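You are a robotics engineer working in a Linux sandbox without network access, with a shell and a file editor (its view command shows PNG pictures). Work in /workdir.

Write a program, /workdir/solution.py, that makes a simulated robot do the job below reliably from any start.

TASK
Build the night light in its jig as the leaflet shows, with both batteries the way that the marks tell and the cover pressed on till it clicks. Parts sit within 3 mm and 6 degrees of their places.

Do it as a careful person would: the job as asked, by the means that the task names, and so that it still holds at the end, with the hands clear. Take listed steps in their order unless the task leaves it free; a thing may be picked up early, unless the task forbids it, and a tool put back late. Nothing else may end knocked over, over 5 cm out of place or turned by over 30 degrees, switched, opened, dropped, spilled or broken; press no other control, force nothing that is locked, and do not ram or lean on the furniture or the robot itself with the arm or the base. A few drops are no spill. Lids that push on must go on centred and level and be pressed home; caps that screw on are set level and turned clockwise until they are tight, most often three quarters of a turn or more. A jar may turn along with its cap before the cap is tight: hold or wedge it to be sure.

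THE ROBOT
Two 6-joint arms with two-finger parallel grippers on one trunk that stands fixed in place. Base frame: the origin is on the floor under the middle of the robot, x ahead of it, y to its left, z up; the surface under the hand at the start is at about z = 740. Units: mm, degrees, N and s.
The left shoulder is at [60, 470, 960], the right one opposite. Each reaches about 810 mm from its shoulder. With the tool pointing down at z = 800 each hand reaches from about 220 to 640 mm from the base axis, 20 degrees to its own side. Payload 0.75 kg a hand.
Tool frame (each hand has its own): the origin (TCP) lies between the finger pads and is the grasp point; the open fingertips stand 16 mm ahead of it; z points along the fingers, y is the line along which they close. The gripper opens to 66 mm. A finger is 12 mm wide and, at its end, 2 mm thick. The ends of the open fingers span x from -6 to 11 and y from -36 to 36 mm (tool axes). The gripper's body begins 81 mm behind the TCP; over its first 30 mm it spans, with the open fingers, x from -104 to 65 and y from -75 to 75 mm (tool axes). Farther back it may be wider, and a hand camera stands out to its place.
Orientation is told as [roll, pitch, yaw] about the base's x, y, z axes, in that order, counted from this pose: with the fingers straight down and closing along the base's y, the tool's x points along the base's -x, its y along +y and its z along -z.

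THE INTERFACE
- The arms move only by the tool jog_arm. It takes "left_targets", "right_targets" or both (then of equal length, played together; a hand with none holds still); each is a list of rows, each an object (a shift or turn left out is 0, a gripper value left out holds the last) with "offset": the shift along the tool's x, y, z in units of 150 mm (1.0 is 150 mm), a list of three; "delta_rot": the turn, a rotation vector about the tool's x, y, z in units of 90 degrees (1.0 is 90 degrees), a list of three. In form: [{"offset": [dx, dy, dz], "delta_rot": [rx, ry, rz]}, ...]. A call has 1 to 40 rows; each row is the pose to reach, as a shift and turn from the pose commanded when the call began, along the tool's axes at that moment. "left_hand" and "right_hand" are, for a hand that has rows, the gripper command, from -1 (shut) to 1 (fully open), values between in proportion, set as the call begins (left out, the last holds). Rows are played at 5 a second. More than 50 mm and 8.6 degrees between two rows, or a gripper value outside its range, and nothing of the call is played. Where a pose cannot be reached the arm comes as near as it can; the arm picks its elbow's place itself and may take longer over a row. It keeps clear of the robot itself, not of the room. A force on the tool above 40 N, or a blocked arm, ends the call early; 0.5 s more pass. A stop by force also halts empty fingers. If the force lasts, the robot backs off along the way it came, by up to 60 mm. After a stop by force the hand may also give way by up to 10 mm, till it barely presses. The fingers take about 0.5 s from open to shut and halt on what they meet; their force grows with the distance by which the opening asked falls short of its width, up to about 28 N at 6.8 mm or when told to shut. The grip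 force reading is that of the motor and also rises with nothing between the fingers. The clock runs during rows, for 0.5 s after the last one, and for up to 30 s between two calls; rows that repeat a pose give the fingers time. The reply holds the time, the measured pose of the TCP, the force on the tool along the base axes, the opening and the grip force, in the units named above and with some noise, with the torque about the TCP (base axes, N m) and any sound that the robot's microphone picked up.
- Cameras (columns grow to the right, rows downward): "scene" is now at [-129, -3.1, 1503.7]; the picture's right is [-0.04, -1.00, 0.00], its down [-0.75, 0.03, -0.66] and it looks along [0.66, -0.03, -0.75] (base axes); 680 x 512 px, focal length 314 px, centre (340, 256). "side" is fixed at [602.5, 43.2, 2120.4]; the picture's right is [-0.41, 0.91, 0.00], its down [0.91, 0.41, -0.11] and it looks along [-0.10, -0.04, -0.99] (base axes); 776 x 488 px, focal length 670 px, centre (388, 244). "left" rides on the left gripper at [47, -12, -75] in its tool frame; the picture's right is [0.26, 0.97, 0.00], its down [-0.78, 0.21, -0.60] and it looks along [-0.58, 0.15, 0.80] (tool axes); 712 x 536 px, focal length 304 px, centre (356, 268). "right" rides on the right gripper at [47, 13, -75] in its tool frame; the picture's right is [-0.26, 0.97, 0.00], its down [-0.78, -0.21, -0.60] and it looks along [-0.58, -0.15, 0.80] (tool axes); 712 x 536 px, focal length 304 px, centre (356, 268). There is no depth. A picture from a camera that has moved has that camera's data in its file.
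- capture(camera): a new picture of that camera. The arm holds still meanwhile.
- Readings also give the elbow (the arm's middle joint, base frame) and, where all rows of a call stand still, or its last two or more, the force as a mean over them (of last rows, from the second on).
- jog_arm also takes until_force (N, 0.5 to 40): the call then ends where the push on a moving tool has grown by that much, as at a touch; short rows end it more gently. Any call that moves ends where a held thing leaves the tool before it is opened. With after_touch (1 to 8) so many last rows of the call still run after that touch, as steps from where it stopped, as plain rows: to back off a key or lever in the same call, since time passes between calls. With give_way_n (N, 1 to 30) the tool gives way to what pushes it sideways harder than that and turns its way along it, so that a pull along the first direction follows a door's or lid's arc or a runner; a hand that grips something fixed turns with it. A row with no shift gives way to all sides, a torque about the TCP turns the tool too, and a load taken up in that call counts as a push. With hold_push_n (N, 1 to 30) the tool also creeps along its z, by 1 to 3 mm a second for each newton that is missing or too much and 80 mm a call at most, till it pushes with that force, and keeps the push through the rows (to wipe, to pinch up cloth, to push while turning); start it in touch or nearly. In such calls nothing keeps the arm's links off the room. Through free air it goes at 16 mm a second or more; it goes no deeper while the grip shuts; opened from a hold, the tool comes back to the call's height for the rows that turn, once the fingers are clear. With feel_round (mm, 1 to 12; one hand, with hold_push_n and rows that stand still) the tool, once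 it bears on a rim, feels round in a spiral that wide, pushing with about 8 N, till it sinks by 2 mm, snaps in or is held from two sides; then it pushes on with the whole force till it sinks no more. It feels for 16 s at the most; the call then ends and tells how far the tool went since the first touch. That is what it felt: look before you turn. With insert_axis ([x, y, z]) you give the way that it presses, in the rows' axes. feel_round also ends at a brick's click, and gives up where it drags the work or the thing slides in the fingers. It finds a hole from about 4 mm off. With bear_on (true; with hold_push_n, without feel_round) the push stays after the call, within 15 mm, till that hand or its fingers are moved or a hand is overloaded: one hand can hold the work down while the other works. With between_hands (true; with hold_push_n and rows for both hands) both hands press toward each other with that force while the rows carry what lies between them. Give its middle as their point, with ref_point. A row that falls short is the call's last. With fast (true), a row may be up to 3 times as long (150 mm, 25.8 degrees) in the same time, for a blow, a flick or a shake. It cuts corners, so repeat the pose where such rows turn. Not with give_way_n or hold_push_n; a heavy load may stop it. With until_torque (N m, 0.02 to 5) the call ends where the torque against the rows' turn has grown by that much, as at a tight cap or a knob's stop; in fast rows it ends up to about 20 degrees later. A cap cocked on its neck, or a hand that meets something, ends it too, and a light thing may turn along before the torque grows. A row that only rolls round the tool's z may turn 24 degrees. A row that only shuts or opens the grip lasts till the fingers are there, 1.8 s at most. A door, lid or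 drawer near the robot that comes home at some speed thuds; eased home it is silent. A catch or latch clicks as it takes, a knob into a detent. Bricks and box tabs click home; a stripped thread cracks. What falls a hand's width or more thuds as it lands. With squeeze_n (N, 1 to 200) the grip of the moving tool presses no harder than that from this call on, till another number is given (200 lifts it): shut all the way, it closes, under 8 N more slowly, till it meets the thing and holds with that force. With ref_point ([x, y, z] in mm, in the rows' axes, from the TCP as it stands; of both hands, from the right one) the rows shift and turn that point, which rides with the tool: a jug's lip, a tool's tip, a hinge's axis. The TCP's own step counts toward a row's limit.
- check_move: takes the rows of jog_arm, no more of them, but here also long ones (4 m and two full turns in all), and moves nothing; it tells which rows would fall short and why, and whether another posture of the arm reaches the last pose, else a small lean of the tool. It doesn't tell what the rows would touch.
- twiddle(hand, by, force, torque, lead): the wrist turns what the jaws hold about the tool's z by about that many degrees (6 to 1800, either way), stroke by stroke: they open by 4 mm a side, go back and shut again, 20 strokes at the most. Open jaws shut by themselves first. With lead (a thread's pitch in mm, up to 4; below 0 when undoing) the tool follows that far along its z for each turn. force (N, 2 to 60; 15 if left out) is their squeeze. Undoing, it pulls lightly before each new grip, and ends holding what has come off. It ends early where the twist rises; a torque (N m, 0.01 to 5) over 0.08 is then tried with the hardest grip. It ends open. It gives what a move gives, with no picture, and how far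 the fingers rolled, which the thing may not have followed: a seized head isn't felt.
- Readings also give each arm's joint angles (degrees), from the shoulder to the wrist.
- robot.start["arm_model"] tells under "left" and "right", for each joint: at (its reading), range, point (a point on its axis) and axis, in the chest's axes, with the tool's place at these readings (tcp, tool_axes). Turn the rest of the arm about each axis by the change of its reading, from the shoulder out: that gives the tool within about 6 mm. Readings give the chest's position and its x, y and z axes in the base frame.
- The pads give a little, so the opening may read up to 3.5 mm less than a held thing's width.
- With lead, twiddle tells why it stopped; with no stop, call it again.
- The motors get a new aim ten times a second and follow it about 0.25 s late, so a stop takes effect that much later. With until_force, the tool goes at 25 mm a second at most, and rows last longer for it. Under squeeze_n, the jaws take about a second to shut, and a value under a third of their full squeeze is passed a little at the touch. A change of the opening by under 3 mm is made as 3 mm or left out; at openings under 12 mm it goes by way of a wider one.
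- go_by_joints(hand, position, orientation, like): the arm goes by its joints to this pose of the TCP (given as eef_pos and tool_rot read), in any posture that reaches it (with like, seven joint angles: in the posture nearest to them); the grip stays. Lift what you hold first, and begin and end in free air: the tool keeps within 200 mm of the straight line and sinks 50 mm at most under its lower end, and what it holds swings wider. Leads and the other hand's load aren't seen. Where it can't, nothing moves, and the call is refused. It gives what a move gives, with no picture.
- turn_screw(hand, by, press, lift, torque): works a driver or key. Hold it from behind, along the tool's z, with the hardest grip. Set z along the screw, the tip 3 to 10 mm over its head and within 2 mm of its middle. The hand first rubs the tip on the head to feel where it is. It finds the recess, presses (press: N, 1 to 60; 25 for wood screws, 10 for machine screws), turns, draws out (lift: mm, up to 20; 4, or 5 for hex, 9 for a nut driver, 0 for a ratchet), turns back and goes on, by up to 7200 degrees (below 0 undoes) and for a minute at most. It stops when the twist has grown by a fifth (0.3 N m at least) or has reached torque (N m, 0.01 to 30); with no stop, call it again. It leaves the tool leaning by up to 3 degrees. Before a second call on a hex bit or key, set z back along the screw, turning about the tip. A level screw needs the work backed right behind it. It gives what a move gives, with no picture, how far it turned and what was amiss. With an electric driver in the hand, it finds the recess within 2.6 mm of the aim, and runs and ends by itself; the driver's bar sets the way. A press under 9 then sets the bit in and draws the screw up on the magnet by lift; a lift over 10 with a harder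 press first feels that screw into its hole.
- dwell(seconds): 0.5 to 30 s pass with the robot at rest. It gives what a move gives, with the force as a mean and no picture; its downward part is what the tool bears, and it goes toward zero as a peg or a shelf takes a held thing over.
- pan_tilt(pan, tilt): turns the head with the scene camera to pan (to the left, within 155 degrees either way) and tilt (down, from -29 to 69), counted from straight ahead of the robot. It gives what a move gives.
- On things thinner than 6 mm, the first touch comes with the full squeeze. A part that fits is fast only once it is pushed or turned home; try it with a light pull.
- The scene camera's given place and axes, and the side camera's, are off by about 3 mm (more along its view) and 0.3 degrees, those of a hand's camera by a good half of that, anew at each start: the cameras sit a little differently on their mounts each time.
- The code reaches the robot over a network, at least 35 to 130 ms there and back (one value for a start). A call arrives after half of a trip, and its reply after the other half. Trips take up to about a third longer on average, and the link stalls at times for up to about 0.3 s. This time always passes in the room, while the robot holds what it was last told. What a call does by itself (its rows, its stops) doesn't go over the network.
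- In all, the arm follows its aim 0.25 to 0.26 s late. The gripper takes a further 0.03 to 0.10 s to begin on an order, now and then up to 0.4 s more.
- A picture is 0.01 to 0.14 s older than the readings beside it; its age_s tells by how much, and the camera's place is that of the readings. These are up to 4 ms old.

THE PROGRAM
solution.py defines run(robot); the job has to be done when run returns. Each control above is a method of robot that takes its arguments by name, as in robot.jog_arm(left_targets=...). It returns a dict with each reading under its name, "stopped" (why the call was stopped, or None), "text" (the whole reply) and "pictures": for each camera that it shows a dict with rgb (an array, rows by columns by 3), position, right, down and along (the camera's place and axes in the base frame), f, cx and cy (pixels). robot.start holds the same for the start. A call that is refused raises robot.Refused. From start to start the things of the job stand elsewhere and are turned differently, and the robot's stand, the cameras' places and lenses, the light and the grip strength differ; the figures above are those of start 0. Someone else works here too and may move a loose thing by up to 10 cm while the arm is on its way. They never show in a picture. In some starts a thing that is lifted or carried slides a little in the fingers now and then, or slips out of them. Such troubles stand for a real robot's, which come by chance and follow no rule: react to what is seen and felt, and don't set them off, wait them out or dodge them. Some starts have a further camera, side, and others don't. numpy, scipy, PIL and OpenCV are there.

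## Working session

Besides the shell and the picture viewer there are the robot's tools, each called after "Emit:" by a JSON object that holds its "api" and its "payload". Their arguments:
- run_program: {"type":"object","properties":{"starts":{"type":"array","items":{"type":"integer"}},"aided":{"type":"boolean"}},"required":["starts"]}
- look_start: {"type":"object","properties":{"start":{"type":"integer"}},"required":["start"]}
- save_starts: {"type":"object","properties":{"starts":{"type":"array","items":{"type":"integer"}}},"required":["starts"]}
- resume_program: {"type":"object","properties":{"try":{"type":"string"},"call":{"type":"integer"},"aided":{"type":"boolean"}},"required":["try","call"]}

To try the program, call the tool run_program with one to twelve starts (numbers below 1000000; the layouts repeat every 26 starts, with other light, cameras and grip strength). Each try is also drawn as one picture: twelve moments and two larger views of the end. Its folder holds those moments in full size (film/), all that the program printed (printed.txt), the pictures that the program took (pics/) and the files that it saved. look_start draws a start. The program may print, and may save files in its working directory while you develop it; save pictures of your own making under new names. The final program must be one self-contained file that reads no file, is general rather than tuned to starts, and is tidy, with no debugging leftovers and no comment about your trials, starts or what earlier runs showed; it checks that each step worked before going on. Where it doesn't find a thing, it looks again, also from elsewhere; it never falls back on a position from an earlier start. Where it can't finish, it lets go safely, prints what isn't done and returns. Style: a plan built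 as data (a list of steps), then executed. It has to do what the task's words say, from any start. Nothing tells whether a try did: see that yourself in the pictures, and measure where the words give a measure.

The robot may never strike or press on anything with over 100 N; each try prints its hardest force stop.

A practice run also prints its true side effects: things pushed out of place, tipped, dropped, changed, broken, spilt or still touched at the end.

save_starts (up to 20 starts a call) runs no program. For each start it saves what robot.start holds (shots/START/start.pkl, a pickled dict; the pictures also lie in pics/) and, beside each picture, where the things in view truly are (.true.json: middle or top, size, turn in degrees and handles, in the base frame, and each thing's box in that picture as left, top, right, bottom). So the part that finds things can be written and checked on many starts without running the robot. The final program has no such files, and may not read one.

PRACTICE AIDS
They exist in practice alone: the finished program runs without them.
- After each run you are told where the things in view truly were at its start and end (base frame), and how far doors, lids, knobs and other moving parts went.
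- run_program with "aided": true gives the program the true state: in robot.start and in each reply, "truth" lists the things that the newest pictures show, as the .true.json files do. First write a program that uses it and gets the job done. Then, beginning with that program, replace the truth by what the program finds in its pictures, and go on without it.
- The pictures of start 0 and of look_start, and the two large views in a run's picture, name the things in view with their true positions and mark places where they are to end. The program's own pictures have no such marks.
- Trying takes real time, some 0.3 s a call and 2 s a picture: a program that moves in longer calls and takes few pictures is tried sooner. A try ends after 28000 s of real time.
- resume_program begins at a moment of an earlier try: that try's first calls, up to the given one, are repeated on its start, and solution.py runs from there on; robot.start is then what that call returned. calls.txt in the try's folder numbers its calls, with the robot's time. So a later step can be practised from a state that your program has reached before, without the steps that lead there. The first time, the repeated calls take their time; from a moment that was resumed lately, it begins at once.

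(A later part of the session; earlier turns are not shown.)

```bash
cd /workdir && cat src/c_vision.py
```

```text
# ---------------------------------------------------------------- seeing

def tone(rgb):
    """Brightness and two hue values of white-balanced colours."""
    total = np.maximum(rgb.sum(-1), 0) + 0.25
    red, green, blue = np.moveaxis(rgb, -1, 0)
    return np.stack([np.log(total), (red - green) / total, (green - blue) / total], -1)


TONES = tone(np.array([colour for colour, _, _ in PAINTS.values()]))
PALE = np.isin(list(PAINTS), ("table", "white", "metal", "unknown"))
SPREADS = np.array([(light, hue, hue) for _, light, hue in PAINTS.values()])


def mismatch(tones, paint):
    return np.sum(((tones - TONES[paint]) / SPREADS[paint]) ** 2, -1)


def table_white(rgb):
    """The colour of the brighter part of the table, which fills much of every picture."""
    pixels = rgb[::4, ::4].reshape(-1, 3).astype(float)
    pixels = pixels[pixels.sum(1) > np.percentile(pixels.sum(1), 55)]
    grey = np.ptp(pixels, axis=1) / pixels.max(1)
    return np.percentile(pixels[grey <= np.percentile(grey, 60)], 60, axis=0)


class View:
    """A picture with its lens; all geometry here is in the camera's frame."""

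    def __init__(self, picture, white=None):
        self.pose = frame(picture["position"], Rotation.from_matrix(
            np.c_[picture["right"], picture["down"], picture["along"]]).as_matrix())
        self.f, self.centre = picture["f"], np.array([picture["cx"], picture["cy"]]) - 0.5
        self.white = table_white(picture["rgb"]) if white is None else white
        self.rgb = cv2.GaussianBlur((picture["rgb"] / self.white).astype(np.float32), (0, 0), 0.6)
        self.size = np.array(self.rgb.shape[1::-1])

    def project(self, points):
        return self.centre + self.f * points[..., :2] / np.maximum(points[..., 2:], 1e-3)

    def rays(self, pixels):
        flat = (pixels - self.centre) / self.f
        return unit(np.concatenate([flat, np.ones_like(flat[..., :1])], -1))

    def inside(self, pixels, margin=3):
        return np.all((pixels > margin) & (pixels < self.size - 1 - margin), -1)

    def colours(self, pixels):
        grid = pixels.astype(np.float32).reshape(-1, pixels.shape[-2], 2)
        found = cv2.remap(self.rgb, grid, None, cv2.INTER_LINEAR, borderMode=cv2.BORDER_REPLICATE)
        return found.reshape(pixels.shape[:-1] + (3,))

    def trace(self, solids, pose, others, spacing=4.0):
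        """Points on the visible edges of a shape, with their normals and the paints on both sides."""
        eye = inv(pose)[:3, 3]
        ends = np.vstack([solid.edges[solid.outline(eye)] for solid in solids if solid.traced])
        seen = apply(pose, ends)
        length = np.linalg.norm(ends[:, 1] - ends[:, 0], axis=1) * self.f / np.maximum(seen[..., 2].mean(1), 60)
        counts = np.clip(np.round(length / spacing), 1, 120).astype(int)
        edge = np.repeat(np.arange(len(ends)), counts)
        share = (np.arange(len(edge)) - (np.cumsum(counts) - counts)[edge] + 0.5) / counts[edge]
        along = ends[edge, 1] - ends[edge, 0]
        points = ends[edge, 0] + share[:, None] * along
        seen = apply(pose, points)
        pixels = self.project(seen)
        tangent = self.project(apply(pose, points + 1e-3 * along)) - pixels
        weight = np.minimum(np.linalg.norm(tangent, axis=1) * 1e3 / counts[edge] / spacing, 1)
        keep = (seen[:, 2] > 15) & self.inside(pixels, 4) & (weight > 0.15)
        points, seen, pixels, weight = points[keep], seen[keep], pixels[keep], weight[keep]
        normals = unit(tangent[keep] @ [[0, 1], [-1, 0]])
        probes = pixels + np.array([0, -0.4, 0.4, -1.8, 1.8])[:, None, None] * normals
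        depth, paint = cast([(solids, pose)] + others, np.zeros(3), self.rays(probes).reshape(-1, 3))
        depth, paint = depth.reshape(5, -1), paint.reshape(5, -1)
        keep = (depth[0] > np.linalg.norm(seen, axis=1) - 0.5) & (paint[1] != paint[2])
        keep &= (paint[1] == paint[3]) & (paint[2] == paint[4])
        if solids[0].paint != PAINT["finger"]:
            keep &= np.all(paint != PAINT["finger"], 0)
        return points[keep], pixels[keep], normals[keep], paint[1:3, keep], weight[keep]

    def search(self, pixels, normals, paints, reach):
        """Along each normal, the offset of the best edge between the two paints, and its merit."""
        pace = 0.5 if reach < 12 else 1.0
        side, slope = int(2 / pace), int(1 / pace)
        steps = np.arange(-round(reach / pace) - side, round(reach / pace) + side + 1) * pace
        line = pixels[:, None] + steps[:, None] * normals[:, None]
        tangent = (normals @ [[0, 1], [-1, 0]])[:, None]
        profile = sum(self.colours(line + k * tangent) for k in (-1, 0, 1)) / 3
        change = np.linalg.norm(np.roll(profile, -slope, 1) - np.roll(profile, slope, 1), axis=2)
        tones = tone(profile)
        before, after = tones[:, :-2 * side], tones[:, 2 * side:]
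        first, second = paints[0][:, None], paints[1][:, None]
        misfit = [np.minimum(mismatch(here, paint), np.where(paint == PAINT["table"], 4, 99))
                  + 2 * (paint == PAINT["unknown"]) for here, paint in ((before, first), (after, second))]
        wanted = unit((TONES[second] - TONES[first]) * [1, 6, 6])
        agree = np.sum(unit((after - before) * [1, 6, 6]) * wanted, -1)
        agree = np.where((first == PAINT["unknown"]) | (second == PAINT["unknown"]), 1, np.clip(agree + 0.3, 0, 1))
        lower, middle, upper = (change[:, side + k:len(steps) - side + k] for k in (-1, 0, 1))
        merit = (middle >= lower) * (middle > upper) * middle ** 2 / (middle ** 2 + 0.1 ** 2)
        merit *= agree * np.exp(-(misfit[0] + misfit[1]) / 10) * self.inside(line[:, side:-side], 1)
        best = np.arange(len(pixels)), np.argmax(merit * np.exp(-(steps[side:-side] / reach) ** 2), 1)
        bend = np.minimum(lower[best] - 2 * middle[best] + upper[best], -1e-6)
        shift = np.clip(0.5 * (lower[best] - upper[best]) / bend, -0.5, 0.5)
        return steps[side:-side][best[1]] + pace * shift, merit[best]


class Fit:
    """The pose of a shape in a picture, drawn from a guess toward the edges that are seen.

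    share tells how much of its clear outline was found and count at how many points; expected is that
    outline's length in points. knowledge and pull are the normal equations of the edges alone.
    """

    def __init__(self, view, solids, guess, doubt, others, start, leeway):
        """doubt is the guess's covariance, as a twist in the shape's frame; the search from start takes leeway of it."""
        self.pose, self.share, self.count, self.expected, self.surprise = start, 0.0, 0.0, 0.0, 0.0
        trust = np.linalg.inv(doubt)
        for reach in self.reaches(view, solids, leeway ** 2 * doubt):
            points, pixels, normals, paints, weight = view.trace(solids, self.pose, others, 4 + reach / 6)
            if len(points) < 6:
                self.share = self.count = 0.0
                return
            offsets, merit = view.search(pixels, normals, paints, reach)
            targets = pixels + offsets[:, None] * normals
            for width in np.array([0.6, 0.4, 0.25, 0.2]) * reach:
                seen = apply(self.pose, points)
                error = np.sum((targets - view.project(seen)) * normals, 1)
                slopes = self.slopes(view, points, normals)
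                worth = weight * merit / (1 + (error / max(width, 0.7)) ** 2) ** 2 / (0.8 + reach / 8) ** 2
                self.knowledge, pull = slopes.T * worth @ slopes, slopes.T @ (worth * error)
                step = np.linalg.solve(self.knowledge + trust, pull - trust @ to_twist(inv(guess) @ self.pose))
                self.pose, self.pull = self.pose @ from_twist(step), pull - self.knowledge @ step
            clear = weight * ~(PALE[paints[0]] & PALE[paints[1]])
            self.count, self.expected = np.sum(clear * (np.abs(error) < 1.2) * (merit > 0.15)), clear.sum()
            self.share = self.count / max(self.expected, 1)
        moved = to_twist(inv(guess) @ self.pose)
        self.surprise = np.sqrt(moved @ trust @ moved)

    @property
    def merit(self):
        return self.count - (self.expected - self.count) - self.surprise ** 2

    def slopes(self, view, points, normals):
        """How far each point moves along its normal in the picture, for a twist of the shape."""
        seen = apply(self.pose, points)
        depth = np.maximum(seen[:, 2:], 30)
        shift = np.c_[normals, -np.sum(normals * seen[:, :2], 1) / depth[:, 0]] * view.f / depth @ self.pose[:3, :3]
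        return np.c_[shift, np.radians(np.cross(points, shift))]

    def reaches(self, view, solids, doubt):
        """Search widths in pixels, from what the doubt allows down to a narrow one."""
        corners = np.vstack([solid.corners for solid in solids if solid.traced])
        corners = corners[view.inside(view.project(apply(self.pose, corners)), -80)]
        if not len(corners):
            return []
        slopes = np.vstack([self.slopes(view, corners, np.tile(way, (len(corners), 1))) for way in np.eye(2)])
        widest = np.clip(2.5 * np.sqrt(np.percentile(np.sum(slopes @ doubt * slopes, 1), 80)), 6, 60)
        return np.geomspace(widest, 3, int(np.log(widest / 3) / 0.45) + 2)


def hunt(view, camera, kind, hidden):
    """The likeliest places of a kind of thing on the table, each with its misfit from 0 to 1.

    hidden marks the pixels that show something else and so tell nothing.
    """
    x0, x1, y0, y1 = WORK_AREA
    xs, ys = np.arange(x0, x1, kind.pitch), np.arange(y0, y1, kind.pitch)
    centres, back = grid(xs, ys, TABLE_TOP + kind.level), inv(camera)
    blur = kind.blur * view.f * max(-camera[2, 2], 0.6) / (camera[2, 3] - TABLE_TOP)
    tones = tone(cv2.GaussianBlur(view.rgb, (0, 0), blur) if blur else view.rgb)
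    misfits = {paint: np.pad(np.where(hidden, 0.5, np.clip(mismatch(tones, PAINT[paint]) / 8 - 0.25, 0, 1)), 1,
                             constant_values=0.5) for paint, _, _ in kind.signs}

    def misfit(paint, present, points):
        pixels = np.clip(np.round(view.project(apply(back, points))) + 1, 0, view.size + 1).astype(int)
        found = misfits[paint][pixels[..., 1], pixels[..., 0]]
        return found if present else 1 - found

    paint, present, points = kind.signs[0]
    near = (misfit(paint, present, centres + points[:, 2].mean() * Z) < 0.4).reshape(len(xs), -1).astype(np.uint8)
    span = 2 * int(np.linalg.norm(points[:, :2], axis=1).min() / kind.pitch) + 5
    centres = centres[cv2.dilate(near, np.ones((span, span), np.uint8)).ravel() > 0]
    weights = [1.0] + [1 / (len(kind.signs) - 1)] * (len(kind.signs) - 1)
    costs = np.array([sum(weight / 2 * misfit(paint, present, centres[:, None] + apply(swing(2, yaw), points)).mean(1)
                          for weight, (paint, present, points) in zip(weights, kind.signs)) for yaw in kind.yaws])
    places = []
    while len(places) < 3 and costs.size and costs.min() < 0.42:
        yaw, best = np.unravel_index(np.argmin(costs), costs.shape)
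        nearby = np.linalg.norm(centres - centres[best], axis=1) < 20
        turned = (np.array(kind.yaws) - kind.yaws[yaw] + 90) % 180 - 90
        same_way = np.abs((np.array(kind.yaws) - kind.yaws[yaw] + 180) % 360 - 180) < (181 if kind.two_ended else 30)
        weight = np.maximum(costs[yaw, best] + 0.03 - costs[:, nearby], 0) * (same_way & (np.abs(turned) < 30))[:, None]
        weight /= weight.sum()
        places.append((costs[yaw, best], placed(*weight.sum(0) @ centres[nearby], kind.yaws[yaw] + weight.sum(1) @ turned)))
        costs[:, nearby] = 1
    return places
```

```bash
cd /workdir && cat src/d_arms.py src/e_belief.py
```

```text
# ---------------------------------------------------------------- the arms

SIDES = {"left": 1, "right": -1}
OTHER = {"left": "right", "right": "left"}
SHOULDER = np.array([60.0, 470.0, 960.0])
UPPER_ARM, FOREARM, HAND = np.array([60.0, 0.0, 300.0]), 300.0, 199.7
UPPER_LENGTH, BEND = np.linalg.norm(UPPER_ARM), np.degrees(np.arctan2(UPPER_ARM[0], UPPER_ARM[2]))
JOINT_AXES = (2, 1, 1, 2, 1, 2)
LINKS = [frame(shift) for shift in (0 * Z, UPPER_ARM, FOREARM * Z, 0 * Z, 0 * Z, HAND * Z)]
LOWEST = np.array([-120, -100, BEND + 8, -150, 10, -174])
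HIGHEST = np.array([120, 69.8, 170, 150, 125, 174])
FRICTION = np.array([0.22, 0.72, 0.28, 0.16, 0.12, 0.2])
EASING = np.array([0.5, 1, 1, 0.5, 1, 0.5])
TOOL_DOWN = np.diag([-1.0, 1.0, -1.0])
PARKED = np.array([0.0, 0.0, 95.0, 0.0, 85.0, 0.0])


class Trouble(Exception):
    """A step went wrong in a way that a fresh try may mend."""


def joint_signs(side):
    return np.array([-SIDES[side], 1, 1, -SIDES[side], 1, -SIDES[side]])


def links(side, joints):
    """The frame of each joint and, last, of the tool."""
    pose, frames = frame(SHOULDER * [1, SIDES[side], 1]), []
    for axis, angle, link in zip(JOINT_AXES, np.moveaxis(joints * joint_signs(side), -1, 0), LINKS):
        frames.append(pose @ swing(axis, angle))
        pose = frames[-1] @ link
    return frames + [pose]


def tool_at(side, joints):
    return links(side, joints)[-1]


def joint_slopes(side, joints, pose):
    """The twist of a frame that rides on the tool, for one degree of each joint."""
    back = inv(pose)
    return np.array([adjoint(back @ link)[:, 3 + axis] for link, axis in zip(links(side, joints), JOINT_AXES)]).T \
        * joint_signs(side)


def wrist_of(tool):
    return tool[..., :3, 3] - HAND * tool[..., :3, 2]


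def joints_for(side, tool):
    """The elbow-up posture for any array of tool poses; the elbow is straight where they are out of reach."""
    x, y, z = np.moveaxis(wrist_of(tool) - SHOULDER * [1, SIDES[side], 1], -1, 0)
    cosine = (x * x + y * y + z * z - UPPER_LENGTH ** 2 - FOREARM ** 2) / (2 * UPPER_LENGTH * FOREARM)
    elbow = np.arccos(np.clip(cosine, -1, 1))
    pitch = np.arctan2(np.hypot(x, y), z) - np.arctan2(FOREARM * np.sin(elbow), UPPER_LENGTH + FOREARM * np.cos(elbow))
    azimuth, pitch, elbow = np.degrees([np.arctan2(y, x), pitch, elbow])
    rest = np.swapaxes(swing(2, azimuth) @ swing(1, pitch + elbow), -1, -2) @ tool
    wrist = np.degrees([np.arctan2(rest[..., 1, 2], rest[..., 0, 2]), np.arccos(np.clip(rest[..., 2, 2], -1, 1)),
                        np.arctan2(rest[..., 2, 1], -rest[..., 2, 0])])
    return np.stack([azimuth, pitch - BEND, elbow + BEND, *wrist], -1) * joint_signs(side)


def strain(joints, leeway=0.0):
    """How near postures are to the joints' ends and to singular postures; infinite when too near."""
    turn_, shoulder, elbow, roll, wrist, twist = np.moveaxis(joints, -1, 0)
    nearness = np.stack([(np.abs(turn_) - 90) / 25, (shoulder - 60) / 8.5, (BEND + 36 - elbow) / 20, (elbow - 140) / 25,
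                         (np.abs(roll) - 80) / 45, (40 - wrist) / 22, (wrist - 100) / 20, (np.abs(twist) - 150) / 18])
    squares = np.maximum(nearness, 0) ** 2
    return np.where(nearness.max(0) > 1 + leeway, np.inf, 3 * squares.sum(0) + 20 * squares[1] ** 3)


def sag(side, joints):
    """How far the arm's weight draws each joint beyond its command."""
    elbow, tool = (np.linalg.norm(link[:2, 3] - SHOULDER[:2] * [1, SIDES[side]]) for link in links(side, joints)[2::4])
    return np.array([0, 1.65 * tool / 665, 0.45 * (tool - elbow) / 370, 0, 0, 0])


def read_tool(reply, side):
    axes = Rotation.from_euler("xyz", reply[f"{side}_tool_rot"], degrees=True).as_matrix() @ TOOL_DOWN
    return frame(reply[f"{side}_eef_pos"], axes)


def sharpen(side, joints, tool):
    """Joint readings refined by the finer reading of the tool's pose."""
    weights = np.array([10, 10, 10, 25, 25, 25])
    rough = tool_at(side, joints)
    slopes = weights[:, None] * joint_slopes(side, joints, rough)
    return joints + np.linalg.solve(slopes.T @ slopes + 1000 * np.eye(6), slopes.T @ (weights * to_twist(inv(rough) @ tool)))


def between(side, start, end, pace):
    """Postures from start (left out) to end, so close that the tool goes at most pace mm or pace / 4 degrees."""
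    tools = tool_at(side, np.linspace(start, end, 9))
    way = np.max([apart(a, b) for a, b in zip(tools, tools[1:])], 0) * [8, 32]
    return np.linspace(start, end, int(max(*way, 4 * np.abs(end - start).max()) / pace) + 2)[1:]


FINGER_SECTIONS = ((16, -2, 8, 0.25, 1.95), (-30, -17.7, 17.5, 4.4, 21.2), (-42, -21, 28, 6, 32), (-80, -21, 28, 8, 32))
GRIPPER_BLOCKS = ((0, 0, 66, 150, -112, -81), (0, 0, 66, 80, -170, -112), (-72, 0, 80, 48, -140, -95),
                  (52, 0, 28, 50, -100, -68))


@lru_cache(maxsize=64)
def finger_solids(gap):
    rings = np.array([[(x, y + gap / 2, z) for x, y in ((x1, y0), (x1, y1), (x0, y1), (x0, y0))]
                      for z, x0, x1, y0, y1 in FINGER_SECTIONS])
    return [Solid(rings[k] * [1, side, 1], rings[k + 1] * [1, side, 1], "finger", k == 0)
            for side in (-1, 1) for k in range(3)]


GRIPPER_BODY = [box(*block, "finger", False) for block in GRIPPER_BLOCKS]


def skin(solids, spacing):
    """Points along the edges of solids."""
    ends = np.vstack([solid.edges for solid in solids])
    points = np.vstack([np.linspace(a, b, int(np.linalg.norm(b - a) / spacing) + 2) for a, b in ends])
    return np.unique(np.round(points, 1), axis=0)


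def gripper_points():
    """Points on the shut gripper, their shifts for 1 mm of opening, and the berth that each needs."""
    fingers = finger_solids(0)
    moving = np.vstack([skin(fingers[::3], 4), skin(fingers[1::3] + fingers[2::3], 14)])
    points = np.vstack([moving, skin(GRIPPER_BODY, 14), grid(range(-20, 21, 20), range(-60, 61, 15), -81)])
    shifts = np.sign(points) * Y / 2 * (np.arange(len(points)) < len(moving))[:, None]
    return points, shifts, np.interp(points[:, 2], (-80, -30, 16), (5, 2, 0))


class Arm:
    """One arm: its readings, and commands that make up for the sag and the friction of its joints.

    aim is the tool pose that the robot was last told, and sent the posture that this should lead to. trim is
    what has to be added to a wished posture hereabouts. drag tells for each joint which way it went last.
    """

    def __init__(self, side):
        self.side, self.aim, self.sent, self.joints, self.gap = side, None, None, None, None
        self.drag, self.trim = np.zeros(6), np.zeros(6)

    def read(self, reply):
        joints = np.delete(reply[f"{self.side}_joint angles"], 2)
        self.joints = sharpen(self.side, joints, read_tool(reply, self.side))
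        self.gap = reply[f"{self.side}_finger_gap"]

    def commands(self, postures, calm=0):
        """The joint commands that lead through these postures; in the last calm ones, friction holds the arm sideways."""
        commands = []
        for index, posture in enumerate(postures + self.trim):
            self.drag = np.clip(self.drag + (posture - self.sent) / (0.03 + 0.06 * FRICTION), -1, 1)
            self.drag *= EASING if index >= len(postures) - calm else 1
            self.sent = posture
            commands.append(np.clip(posture - sag(self.side, posture) + FRICTION * self.drag, LOWEST, HIGHEST))
        return commands


class Arms:
    """The robot's calls. clicks counts the clicks that it has heard."""

    def __init__(self, robot):
        self.robot, self.arms, self.clicks = robot, {side: Arm(side) for side in SIDES}, 0
        for arm in self.arms.values():
            arm.read(robot.start)

    def __getitem__(self, side):
        return self.arms[side]

    def call(self, control, **arguments):
        try:
            reply = getattr(self.robot, control)(**arguments)
        except self.robot.Refused as refusal:
            raise Trouble(f"{control} was refused: {refusal}") from refusal
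        self.clicks += any(sound in str(reply.get("heard")) for sound in ("snap", "click"))
        return reply

    def picture(self, camera):
        return self.call("capture", camera=camera)["pictures"][camera]

    def move(self, side, aim, control, **arguments):
        """Makes a call that moves an arm; aim is its commanded pose afterwards, unless the call is cut short."""
        reply = self.call(control, **arguments)
        for arm in self.arms.values():
            arm.read(reply)
        self[side].aim = None if reply["stopped"] or "commanded pose is now" in reply["text"] else aim
        if aim is not None and self[side].aim is None:
            raise Trouble(f"the {side} arm was stopped: {reply['stopped']}")

    def go(self, side, posture):
        """Goes by the joints, through free air; this also makes the commanded pose known."""
        arm = self[side]
        arm.sent, arm.drag, arm.trim = arm.joints, np.zeros(6), np.zeros(6)
        command = arm.commands(posture[None])[0]
        aim = tool_at(side, command)
        angles = Rotation.from_matrix(aim[:3, :3] @ TOOL_DOWN).as_euler("xyz", degrees=True)
        self.move(side, aim, "go_by_joints", hand=side, position=aim[:3, 3].tolist(), orientation=angles.tolist(),
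                  like=np.insert(command, 2, 0).tolist())

    def relax(self, side):
        """Takes the load off an arm where it stands."""
        self.go(side, self[side].joints)

    def jog(self, side, aims, **options):
        twists = [to_twist(inv(self[side].aim) @ aim) for aim in aims]
        rows = [{"offset": (twist[:3] / 150).tolist(), "delta_rot": (twist[3:] / 90).tolist()} for twist in twists]
        self.move(side, aims[-1], "jog_arm", **{f"{side}_targets": rows}, **options)

    def follow(self, side, postures, calm=0):
        commands = [joints_for(side, self[side].aim), *self[side].commands(postures, calm)]
        commands = np.vstack([between(side, a, b, 32) for a, b in zip(commands, commands[1:] + commands[-1:])])
        for first in range(0, len(commands), 40):
            self.jog(side, tool_at(side, commands[first:first + 40]))

    def grip(self, side, gap):
        self.jog(side, [self[side].aim] * 3, **{f"{side}_hand": float(np.clip(gap / 33 - 1, -1, 1))})

    def push_till_click(self, side, forces):
        """Bears down ever harder, along the way in which the shoulder yields; tells whether something clicked."""
        arm, clicks = self[side], self.clicks
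        axis = unit(joint_slopes(side, arm.joints, tool_at(side, arm.joints))[:3, 1])
        rows = [{"offset": [0, 0, 0], "delta_rot": [0, 0, 0]}] * 15
        for force in forces:
            if self.clicks == clicks:
                self.move(side, None, "jog_arm", **{f"{side}_targets": rows}, hold_push_n=force, insert_axis=axis.tolist())
        self.relax(side)
        return self.clicks > clicks


# ---------------------------------------------------------------- what is where

JOINT_ERRORS = spread(0.6, 0.7, 1.2, 2.0, 2.0, 4.0)
HAND_PLAY = spread(0.5, 0.5, 0.5, 0.2, 0.2, 0.2)
MOUNT_ERROR = spread(1.5, 1.5, 3.0, 0.2, 0.2, 0.2)
MODEL_ERROR = spread(0.1, 0.1, 0.15, 0.15, 0.1, 0.08)


class Belief:
    """A Kalman filter over a tree of frames, with six numbers to each.

    "left" is that arm, with the errors of its joint readings; "left hand" is the true tool, which has some
    play of its own; "left camera" rides on it. A thing hangs on the base frame or on the hand that holds it.
    """

    def __init__(self, arms):
        self.local, self.parent, self.slot, self.doubt = {}, {}, {}, np.zeros((0, 0))
        self.joints = {side: arms[side].joints for side in SIDES}
        for side in SIDES:
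            self.put(side, np.zeros(6), JOINT_ERRORS)
            self.put(f"{side} hand", np.eye(4), HAND_PLAY, side)

    def put(self, name, local, doubt, parent=None):
        if name not in self.slot:
            self.slot[name] = slice(len(self.doubt), len(self.doubt) + 6)
            self.doubt = np.pad(self.doubt, (0, 6))
        self.local[name], self.parent[name], slot = local, parent, self.slot[name]
        self.doubt[slot] = self.doubt[:, slot] = 0
        self.doubt[slot, slot] = doubt

    def forget(self, name):
        self.local.pop(name, None)

    def hang(self, name, parent, doubt):
        """Lets a thing ride on another frame from now on, where it is."""
        slopes, local = self.slopes(parent, name), self.relative(parent, name)
        shared, slot = slopes @ self.doubt, self.slot[name]
        own = shared @ slopes.T
        self.doubt[slot], self.doubt[:, slot] = shared, shared.T
        self.doubt[slot, slot] = own + doubt
        self.local[name], self.parent[name] = local, parent

    def loosen(self, name, doubt):
        self.doubt[self.slot[name], self.slot[name]] += doubt

    def follow(self, side, joints):
        """Takes new joint readings; the farther the hand went, the less its former play tells."""
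        way, angle = apart(tool_at(side, self.joints[side]), tool_at(side, joints))
        kept, hand = np.exp(-way / 120 - angle / 30 - 0.003), f"{side} hand"
        self.joints[side], self.local[hand] = joints, from_twist(kept * to_twist(self.local[hand]))
        self.doubt[self.slot[hand]] *= kept
        self.doubt[:, self.slot[hand]] *= kept
        self.loosen(hand, (1 - kept ** 2) * HAND_PLAY)

    def pose(self, name):
        if name is None:
            return np.eye(4)
        if name in SIDES:
            return tool_at(name, self.joints[name] + self.local[name])
        return self.pose(self.parent[name]) @ self.local[name]

    def relative(self, viewer, name):
        return inv(self.pose(viewer)) @ self.pose(name)

    def slopes(self, viewer, name):
        """How the pose of a thing, as seen from the viewer, depends on all the numbers."""
        pose, slopes = self.pose(name), np.zeros((6, len(self.doubt)))
        for node, sign in ((name, 1), (viewer, -1)):
            while node is not None:
                slopes[:, self.slot[node]] += sign * (
                    joint_slopes(node, self.joints[node] + self.local[node], pose) if node in SIDES
                    else adjoint(inv(pose) @ self.pose(node)))
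                node = self.parent[node]
        return slopes

    def relative_doubt(self, viewer, name):
        slopes = self.slopes(viewer, name)
        return slopes @ self.doubt @ slopes.T

    def tell(self, viewer, name, pose, deviations):
        """Takes in a pose that is known without a picture."""
        self.learn(viewer, name, SimpleNamespace(pose=pose, knowledge=np.linalg.inv(spread(*deviations)), pull=np.zeros(6)))

    def learn(self, viewer, name, fit):
        """Takes in what a fit has measured."""
        blunt = np.linalg.inv(np.eye(6) + fit.knowledge @ MODEL_ERROR)
        knowledge, pull = blunt @ fit.knowledge, blunt @ fit.pull
        start, change = dict(self.local), np.zeros(len(self.doubt))
        for _ in range(3):
            slopes = self.slopes(viewer, name)
            shared = self.doubt @ slopes.T
            gain = shared @ np.linalg.inv(np.eye(6) + knowledge @ slopes @ shared)
            error = to_twist(inv(self.relative(viewer, name)) @ fit.pose) + slopes @ change
            change = gain @ (knowledge @ error + pull)
            for node, local in start.items():
                step = change[self.slot[node]]
                self.local[node] = local + step if node in SIDES else local @ from_twist(step)
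        self.doubt = self.doubt - gain @ knowledge @ shared.T
        self.doubt = (self.doubt + self.doubt.T) / 2
```

```bash
cd /workdir && cat src/f_eyes.py src/h_hands.py
```

```text
# ---------------------------------------------------------------- looking

FIXED = spread(9, 9, 0.7, 0.15, 0.15, 3)
IN_SLOT = spread(1, 0.6, 0.4, 3, 0.4, 0.6)
LET_GO = spread(1.5, 1, 1.5, 1.5, 2, 1)
NUDGED = spread(0.1, 0.1, 0.1, 0.2, 0.2, 0.1)
BENT = spread(3, 3, 3, 1, 1, 1)
PADS = frame((3, 0, 10))
PINCHED = spread(1, 0.4, 1, 1, 2, 0.7)
SLID = spread(4, 0.6, 4, 2, 8, 1.5)
FEW = 12


def loose_doubt(name):
    return spread(8, 8, 5, 0.1 if name in BATTERIES else 4, 10 if name in BATTERIES else 4, 9)


def pad_doubt(hold, doubt):
    """Carries a doubt about a held part from the finger pads to the part's own frame."""
    lever = adjoint(inv(hold) @ PADS)
    return lever @ doubt @ lever.T


class Eyes:
    """Takes pictures and keeps the belief in step with them."""

    def __init__(self, arms, belief, kinds):
        self.arms, self.belief, self.kinds = arms, belief, kinds
        self.whites, self.mounts, self.votes, self.slots, self.fixed = {}, {}, {}, {}, set(FIXTURES)

    def known(self):
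        return [name for name in self.kinds if name in self.belief.local]

    def in_hand(self, name):
        return self.belief.parent[name] in ("left hand", "right hand")

    def update(self):
        for side in SIDES:
            self.belief.follow(side, self.arms[side].joints)

    def capture(self, side):
        view = View(self.arms.picture(side), self.whites.get(side))
        self.whites[side], arm = view.white, self.arms[side]
        if side not in self.mounts:
            self.mounts[side] = inv(tool_at(side, arm.joints)) @ view.pose
            self.belief.put(f"{side} camera", self.mounts[side], MOUNT_ERROR, f"{side} hand")
        arm.joints = sharpen(side, arm.joints, view.pose @ inv(self.mounts[side]))
        self.update()
        return view

    def scene(self, camera, side=None, without=()):
        """All that is known, as shapes and poses in the frame of a camera at that pose."""
        shapes = [(ROOM, np.eye(4))]
        shapes += [(self.kinds[name].solids, self.belief.pose(name)) for name in self.known() if name not in without]
        for owner in SIDES:
            if f"{owner} hand" not in without:
                fingers = finger_solids(round(2 * self.arms[owner].gap) / 2)
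                shapes.append((fingers + GRIPPER_BODY * (owner != side), self.belief.pose(f"{owner} hand")))
        return [(solids, inv(camera) @ pose) for solids, pose in shapes]

    def fit(self, view, side, name):
        """The best match near where the belief has a thing, from several beginnings where that is vague."""
        camera, kind = f"{side} camera", self.kinds.get(name)
        solids = kind.solids if kind else finger_solids(round(2 * self.arms[side].gap) / 2)
        guess, doubt = self.belief.relative(camera, name), self.belief.relative_doubt(camera, name) + MODEL_ERROR
        match = partial(Fit, view, solids, guess, doubt, self.scene(self.belief.pose(camera), side, (name,)))
        fits, best = [match(guess, 1)], partial(max, key=attrgetter("merit"))
        if fits[0].expected < FEW:
            return fits[0]
        if fits[0].share < 0.8:
            scale = np.repeat([1, np.radians(solids[0].radius)], 3)
            sizes, ways = np.linalg.eigh(doubt * np.outer(scale, scale))
            fits += [match(guess @ from_twist(sign * np.sqrt(size) * way / scale), 0.6)
                     for size, way in zip(sizes[3:], ways.T[3:]) if size > 2.5 ** 2 for sign in (-1.3, 1.3)]
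        for echo in kind.echoes if kind else ():
            if unit(echo) @ doubt[:3, :3] @ unit(echo) > 1.5 ** 2:
                pose = best(fits).pose
                fits += [match(pose @ frame(sign * echo), 0.3) for sign in (-1, 1)]
        return best(fits)

    def suspect(self, side, name):
        """Which frame may have moved, and how much, when a thing is not quite where it should be."""
        if name in ("tray", "rack"):
            return name, FIXED
        if name in self.fixed or name not in self.kinds:
            return f"{side} hand", BENT
        return name, pad_doubt(self.belief.local[name], SLID) if self.in_hand(name) else loose_doubt(name)

    def track(self, view, side, name):
        """Refines a thing's pose. True if it was seen, False if it is missing, None if it is out of sight."""
        camera = f"{side} camera"
        if np.linalg.norm(self.belief.relative(camera, name)[:3, 3]) > 420:
            return None
        movable = name in self.kinds and name not in self.fixed
        if movable:
            self.belief.loosen(name, pad_doubt(self.belief.local[name], NUDGED) if self.in_hand(name) else NUDGED)
        fit = self.fit(view, side, name)
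        if fit.expected < FEW:
            return None
        if fit.share < 0.7 or fit.surprise > 3.5:
            doubt = self.belief.doubt.copy()
            self.belief.loosen(*self.suspect(side, name))
            second = self.fit(view, side, name)
            if second.share > 0.62 and second.count > (0.75 * fit.count if fit.surprise > 3.5 else 1.15 * fit.count + 4):
                fit = second
            else:
                self.belief.doubt = doubt
        if fit.share < 0.55 or fit.surprise > 5:
            return False
        self.belief.learn(camera, name, fit)
        if movable and self.belief.parent[name] is None:
            self.ground(name)
        return True

    def floor(self, name, pose):
        """The heights that a part's origin would have on each bit of the ground under and round it."""
        corners = self.kinds[name].hull[0].corners
        (length, width, _), bottom = corners.max(0) + 5, corners[:, 2].min()
        eye = pose[:3, 3] + 3000 * Z
        rays = unit(apply(pose, grid(np.linspace(-length, length, 45), np.linspace(-width, width, 7), bottom)) - eye)
        others = [(self.kinds[other].hull, self.belief.pose(other)) for other in self.known()
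                  if other != name and not self.in_hand(other)]
        return eye[2] + cast(others + [(ROOM, np.eye(4))], eye, rays)[0] * rays[:, 2] - bottom

    def ground(self, name):
        """Takes in that a loose thing lies flat, where all the ground round it is of one height."""
        pose = self.belief.pose(name)
        heights = self.floor(name, pose)
        flat = placed(*pose[:2, 3], heights.mean(), heading(pose))
        if np.ptp(heights) < 1.5 and max(apart(pose, flat)) < 6:
            self.belief.tell(None, name, flat, (99, 99, 0.4, 0.4, 0.4, 99))

    def settle(self, name, place, camera):
        """Slides a place that was found in a picture along the line of sight, till the part rests on the ground."""
        sight = place[:3, 3] - camera[:3, 3]
        rise = np.clip(np.percentile(self.floor(name, place), 94) - place[2, 3], -16, 30)
        return frame(sight * rise / sight[2]) @ place

    def sample(self, view, side, name, points):
        """Tones at points of a thing; not a number where they are out of the picture or hidden by something else."""
        camera = self.belief.pose(f"{side} camera")
        seen = apply(inv(camera) @ self.belief.pose(name), points)
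        depth = cast(self.scene(camera, side, (name,)), np.zeros(3), unit(seen))[0]
        visible = view.inside(view.project(seen)) & (depth > np.linalg.norm(seen, axis=1) - 12)
        return np.where(visible[:, None], tone(view.colours(view.project(seen))), np.nan)

    def whiter_end(self, view, side, name):
        """Above zero if a battery's white cap is at the end where the belief has it, below if at the other."""
        eye = self.belief.relative(name, f"{side} camera")[:3, 3]
        across = unit(np.cross(X, eye))
        merits = []
        for places in ((12, 15, 18, 21), (-28, -31, -34, -37)):
            axis = grid(places, (0,), 0)
            cap, flanks = (self.sample(view, side, name, np.vstack([axis + offset * across for offset in offsets]))
                           for offsets in ((-4, -2, 0, 2, 4), (-10, 10)))
            cap, flanks = cap[~np.isnan(cap[:, 0])], flanks[~np.isnan(flanks[:, 0])]
            if len(cap) < 6 or len(flanks) < 2:
                return 0.0
            light, *hues = np.median(cap, 0)
            merits.append(light - flanks[:, 0].mean() - 5 * max(np.linalg.norm(hues) - 0.02, 0))
        return merits[0] - merits[1]

    def check_ends(self, view, side, name):
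        """Swaps the ends of a battery in the belief if most pictures speak for that; its green part stays in place."""
        votes = self.votes.get(name, 0) + np.clip(self.whiter_end(view, side, name), -0.4, 0.4)
        self.votes[name] = min(abs(votes), 0.8)
        if votes < 0:
            self.belief.put(name, self.belief.local[name] @ placed(-16, 0, 0, 180), spread(2, 2, 2, 0.1, 3, 3),
                            self.belief.parent[name])
            self.track(view, side, name)

    def redness(self, side, x):
        """How red the chassis is, in the last picture, where a mark at x would be."""
        spots = np.vstack([grid(x + np.arange(-4, 4.1), y + np.arange(-4, 4.1), 18) for y in (-MARK_SIDE, MARK_SIDE)])
        reds = np.sort(np.nan_to_num(self.sample(self.view, side, "jig", spots)[:, 1]))
        return reds[-12:].mean()

    def look(self, side, *names):
        """Takes a picture and tracks the fixtures and these things; tells what track does for the last one."""
        self.view, seen = self.capture(side), {}
        for name in dict.fromkeys(FIXTURES + names):
            seen[name] = self.track(self.view, side, name) if name in self.belief.local else None
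            if seen[name] and name in BATTERIES and self.belief.pose(name)[2, 3] < TABLE_TOP + 18 and not self.in_hand(name):
                self.check_ends(self.view, side, name)
        return seen[names[-1]] if names else None

    def forget(self, name):
        self.belief.forget(name)
        self.votes.pop(name, None)

    def take_hold(self, side, name, across):
        """Takes in that the fingers have shut on a part across this axis of it: they centre it, and turn a thin one."""
        hold = self.belief.relative(f"{side} hand", name)
        if self.arms[side].gap < 20:
            axis = hold[:3, :3] @ across
            hold = PADS @ frame(axes=turn(np.degrees(np.cross(axis, Y) * np.sign(axis[1])))) @ inv(PADS) @ hold
        hold = hold @ frame(across * (inv(hold) @ PADS)[:3, 3])
        self.belief.put(name, hold, pad_doubt(hold, PINCHED), f"{side} hand")

    def hidden(self, view, camera, side, name):
        """The pixels that show the robot or another thing which could be taken for this one."""
        width, height = view.size
        pixels = np.stack(np.meshgrid(np.arange(2, width, 4), np.arange(2, height, 4)), -1).astype(float)
        scene = self.scene(camera, side, (name,) if name in FIXTURES else (name, "tray", "jig"))[1:]
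        depth = cast(scene, np.zeros(3), view.rays(pixels).reshape(-1, 3))[0].reshape(pixels.shape[:2])
        return cv2.resize(np.isfinite(depth).astype(np.uint8), (width, height), interpolation=cv2.INTER_NEAREST) > 0

    def survey(self, names):
        """Finds things roughly with the head camera."""
        view = View(self.arms.picture("scene"))
        self.update()
        for name in names:
            places = hunt(view, view.pose, self.kinds[name], self.hidden(view, view.pose, None, name))
            if places:
                self.belief.put(name, places[0][1], FIXED if name in FIXTURES else loose_doubt(name))
                if name == "rack":
                    self.sort_panes(view)

    def sort_panes(self, view):
        """Tells by their colours which pane stands in which slot of the rack."""
        slots = [self.belief.pose("rack") @ slot for slot in RACK_SLOTS]

        def misfit(name, slot):
            pane = self.kinds[name].solids[0]
            points = grid((-30, -15, 15, 30), (0,), 0) + (0.72 * pane.corners[:, 2].max() - 6) * Z
            tones = tone(view.colours(view.project(apply(inv(view.pose) @ slot, points))))
            return np.minimum(mismatch(tones, pane.paint), 20).sum()

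        order = min(permutations(PANES), key=lambda names: sum(map(misfit, names, slots)))
        self.slots = dict(zip(order, RACK_SLOTS))
        for name, slot in self.slots.items():
            self.belief.put(name, slot, IN_SLOT, "rack")

    def search(self, side, name):
        """Looks for a loose thing all over the last picture of a hand's camera; tells whether it is there."""
        camera, found = self.belief.pose(f"{side} camera"), []
        self.forget(name)
        for _, place in hunt(self.view, camera, self.kinds[name], self.hidden(self.view, camera, side, name)):
            self.belief.put(name, self.settle(name, place, camera), loose_doubt(name))
            fit = self.fit(self.view, side, name)
            if fit.share > 0.62 and fit.count > FEW:
                found.append((fit.merit, camera @ fit.pose))
        self.forget(name)
        if found:
            self.belief.put(name, max(found, key=itemgetter(0))[1], loose_doubt(name) / 4)
        return bool(found)


# ---------------------------------------------------------------- moving

def line(start, end, pace):
    """Poses from start (left out) to end, at most pace mm or pace / 3 degrees apart."""
    twist = to_twist(inv(start) @ end)
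    shares = np.linspace(0, 1, int(np.abs(twist * [1, 1, 1, 3, 3, 3]).max() / pace) + 2)[1:]
    return [start @ from_twist(share * twist) for share in shares]


class Hands:
    """Moves the hands, and what they hold, to poses in the belief. A node is any frame that rides on an arm."""

    def __init__(self, planner):
        self.planner, self.eyes, self.arms, self.belief = planner, planner.eyes, planner.arms, planner.belief

    def posture_for(self, side, node, pose):
        """The true posture that brings a node to a pose."""
        return joints_for(side, pose @ self.belief.relative(node, side))

    def wished(self, side, node):
        """Where a node was last sent."""
        arm = self.arms[side]
        return tool_at(side, arm.sent - arm.trim + self.belief.local[side]) @ self.belief.relative(side, node)

    def height(self, node, goal):
        return self.belief.pose(node)[2, 3] - goal[2, 3]

    def follow(self, side, postures, calm=0):
        self.arms.follow(side, postures - self.belief.local[side], calm)
        self.eyes.update()

    def grip(self, side, gap):
        if gap == 0 or abs(self.arms[side].gap - gap) > 1.5:
            self.arms.grip(side, gap)
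            self.eyes.update()

    def travel(self, side, posture, alone=False):
        """Goes through free air; if there is no way, it first rises and then sends the other arm off."""
        remedies = [lambda: self.rise(side, 30)] + [lambda: self.park(OTHER[side], True)] * (not alone)
        while (way := self.planner.route(side, posture, self.arms[side].gap)) is None:
            if not remedies:
                raise Trouble(f"the {side} arm has no free way")
            remedies.pop()()
        self.arms[side].trim = np.zeros(6)
        self.follow(side, way)

    def park(self, side, alone=False):
        if np.abs(self.arms[side].joints - PARKED).max() > 8:
            self.travel(side, PARKED, alone)

    def watch(self, side, point, towards, distance, avoid=()):
        """Takes an empty hand to where its camera looks at a point, if there is such a place, and opens it wide."""
        posture = self.planner.viewpoint(side, point, towards, distance, self.planner.obstacles() + list(avoid))
        if posture is not None:
            self.travel(side, posture)
            self.grip(side, 66)

    def slide(self, side, node, goal, pace=4.0):
        self.follow(side, self.posture_for(side, node, np.array(line(self.wished(side, node), goal, pace))))

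    def rise(self, side, height):
        start = self.wished(side, side)
        poses = line(start, raised(start, height / 3), 3) + line(raised(start, height / 3), raised(start, height), 8)
        self.follow(side, self.posture_for(side, side, np.array(poses)))

    def come(self, side, node, goal, drop=9.0):
        """Comes straight down onto a pose from drop above it; so the joints' friction always acts the same way."""
        start, top = self.wished(side, node), raised(goal, drop)
        if apart(start, goal)[1] > 15 or self.planner.strain(side, self.posture_for(side, node, goal), 1.4 * LEEWAY) > 60:
            raise Trouble(f"the {side} arm can't get there from where it stands")
        lifted, descent = raised(start, max(top[2, 3] - start[2, 3], 0)), line(top, goal, 2.3)
        poses = line(start, lifted, 5) + line(lifted, top, 5) + [top] + descent
        self.follow(side, self.posture_for(side, node, np.array(poses)), len(descent))

    def trim(self, side, node, goal, share):
        """Takes up a share of how far a node lies beside a pose, for the next moves."""
        arm, level = self.arms[side], raised(goal, self.height(node, goal))
        trim = arm.trim + share * (self.posture_for(side, node, level) - self.planner.posture(side))
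        arm.trim = trim / max(np.abs(trim).max() / 1.5, 1)

    def sink(self, side, node, goal):
        """Lowers a node till it is at a pose, or till something holds it up."""
        lag = 0.0
        while (height := self.height(node, goal)) > 0.7 and lag < 5:
            step = np.clip(height + 0.5, 2, 4)
            self.slide(side, node, raised(self.wished(side, node), -step), 2.3)
            gain = height - self.height(node, goal)
            lag = lag + step - gain if gain < step / 2 else 0.0
```

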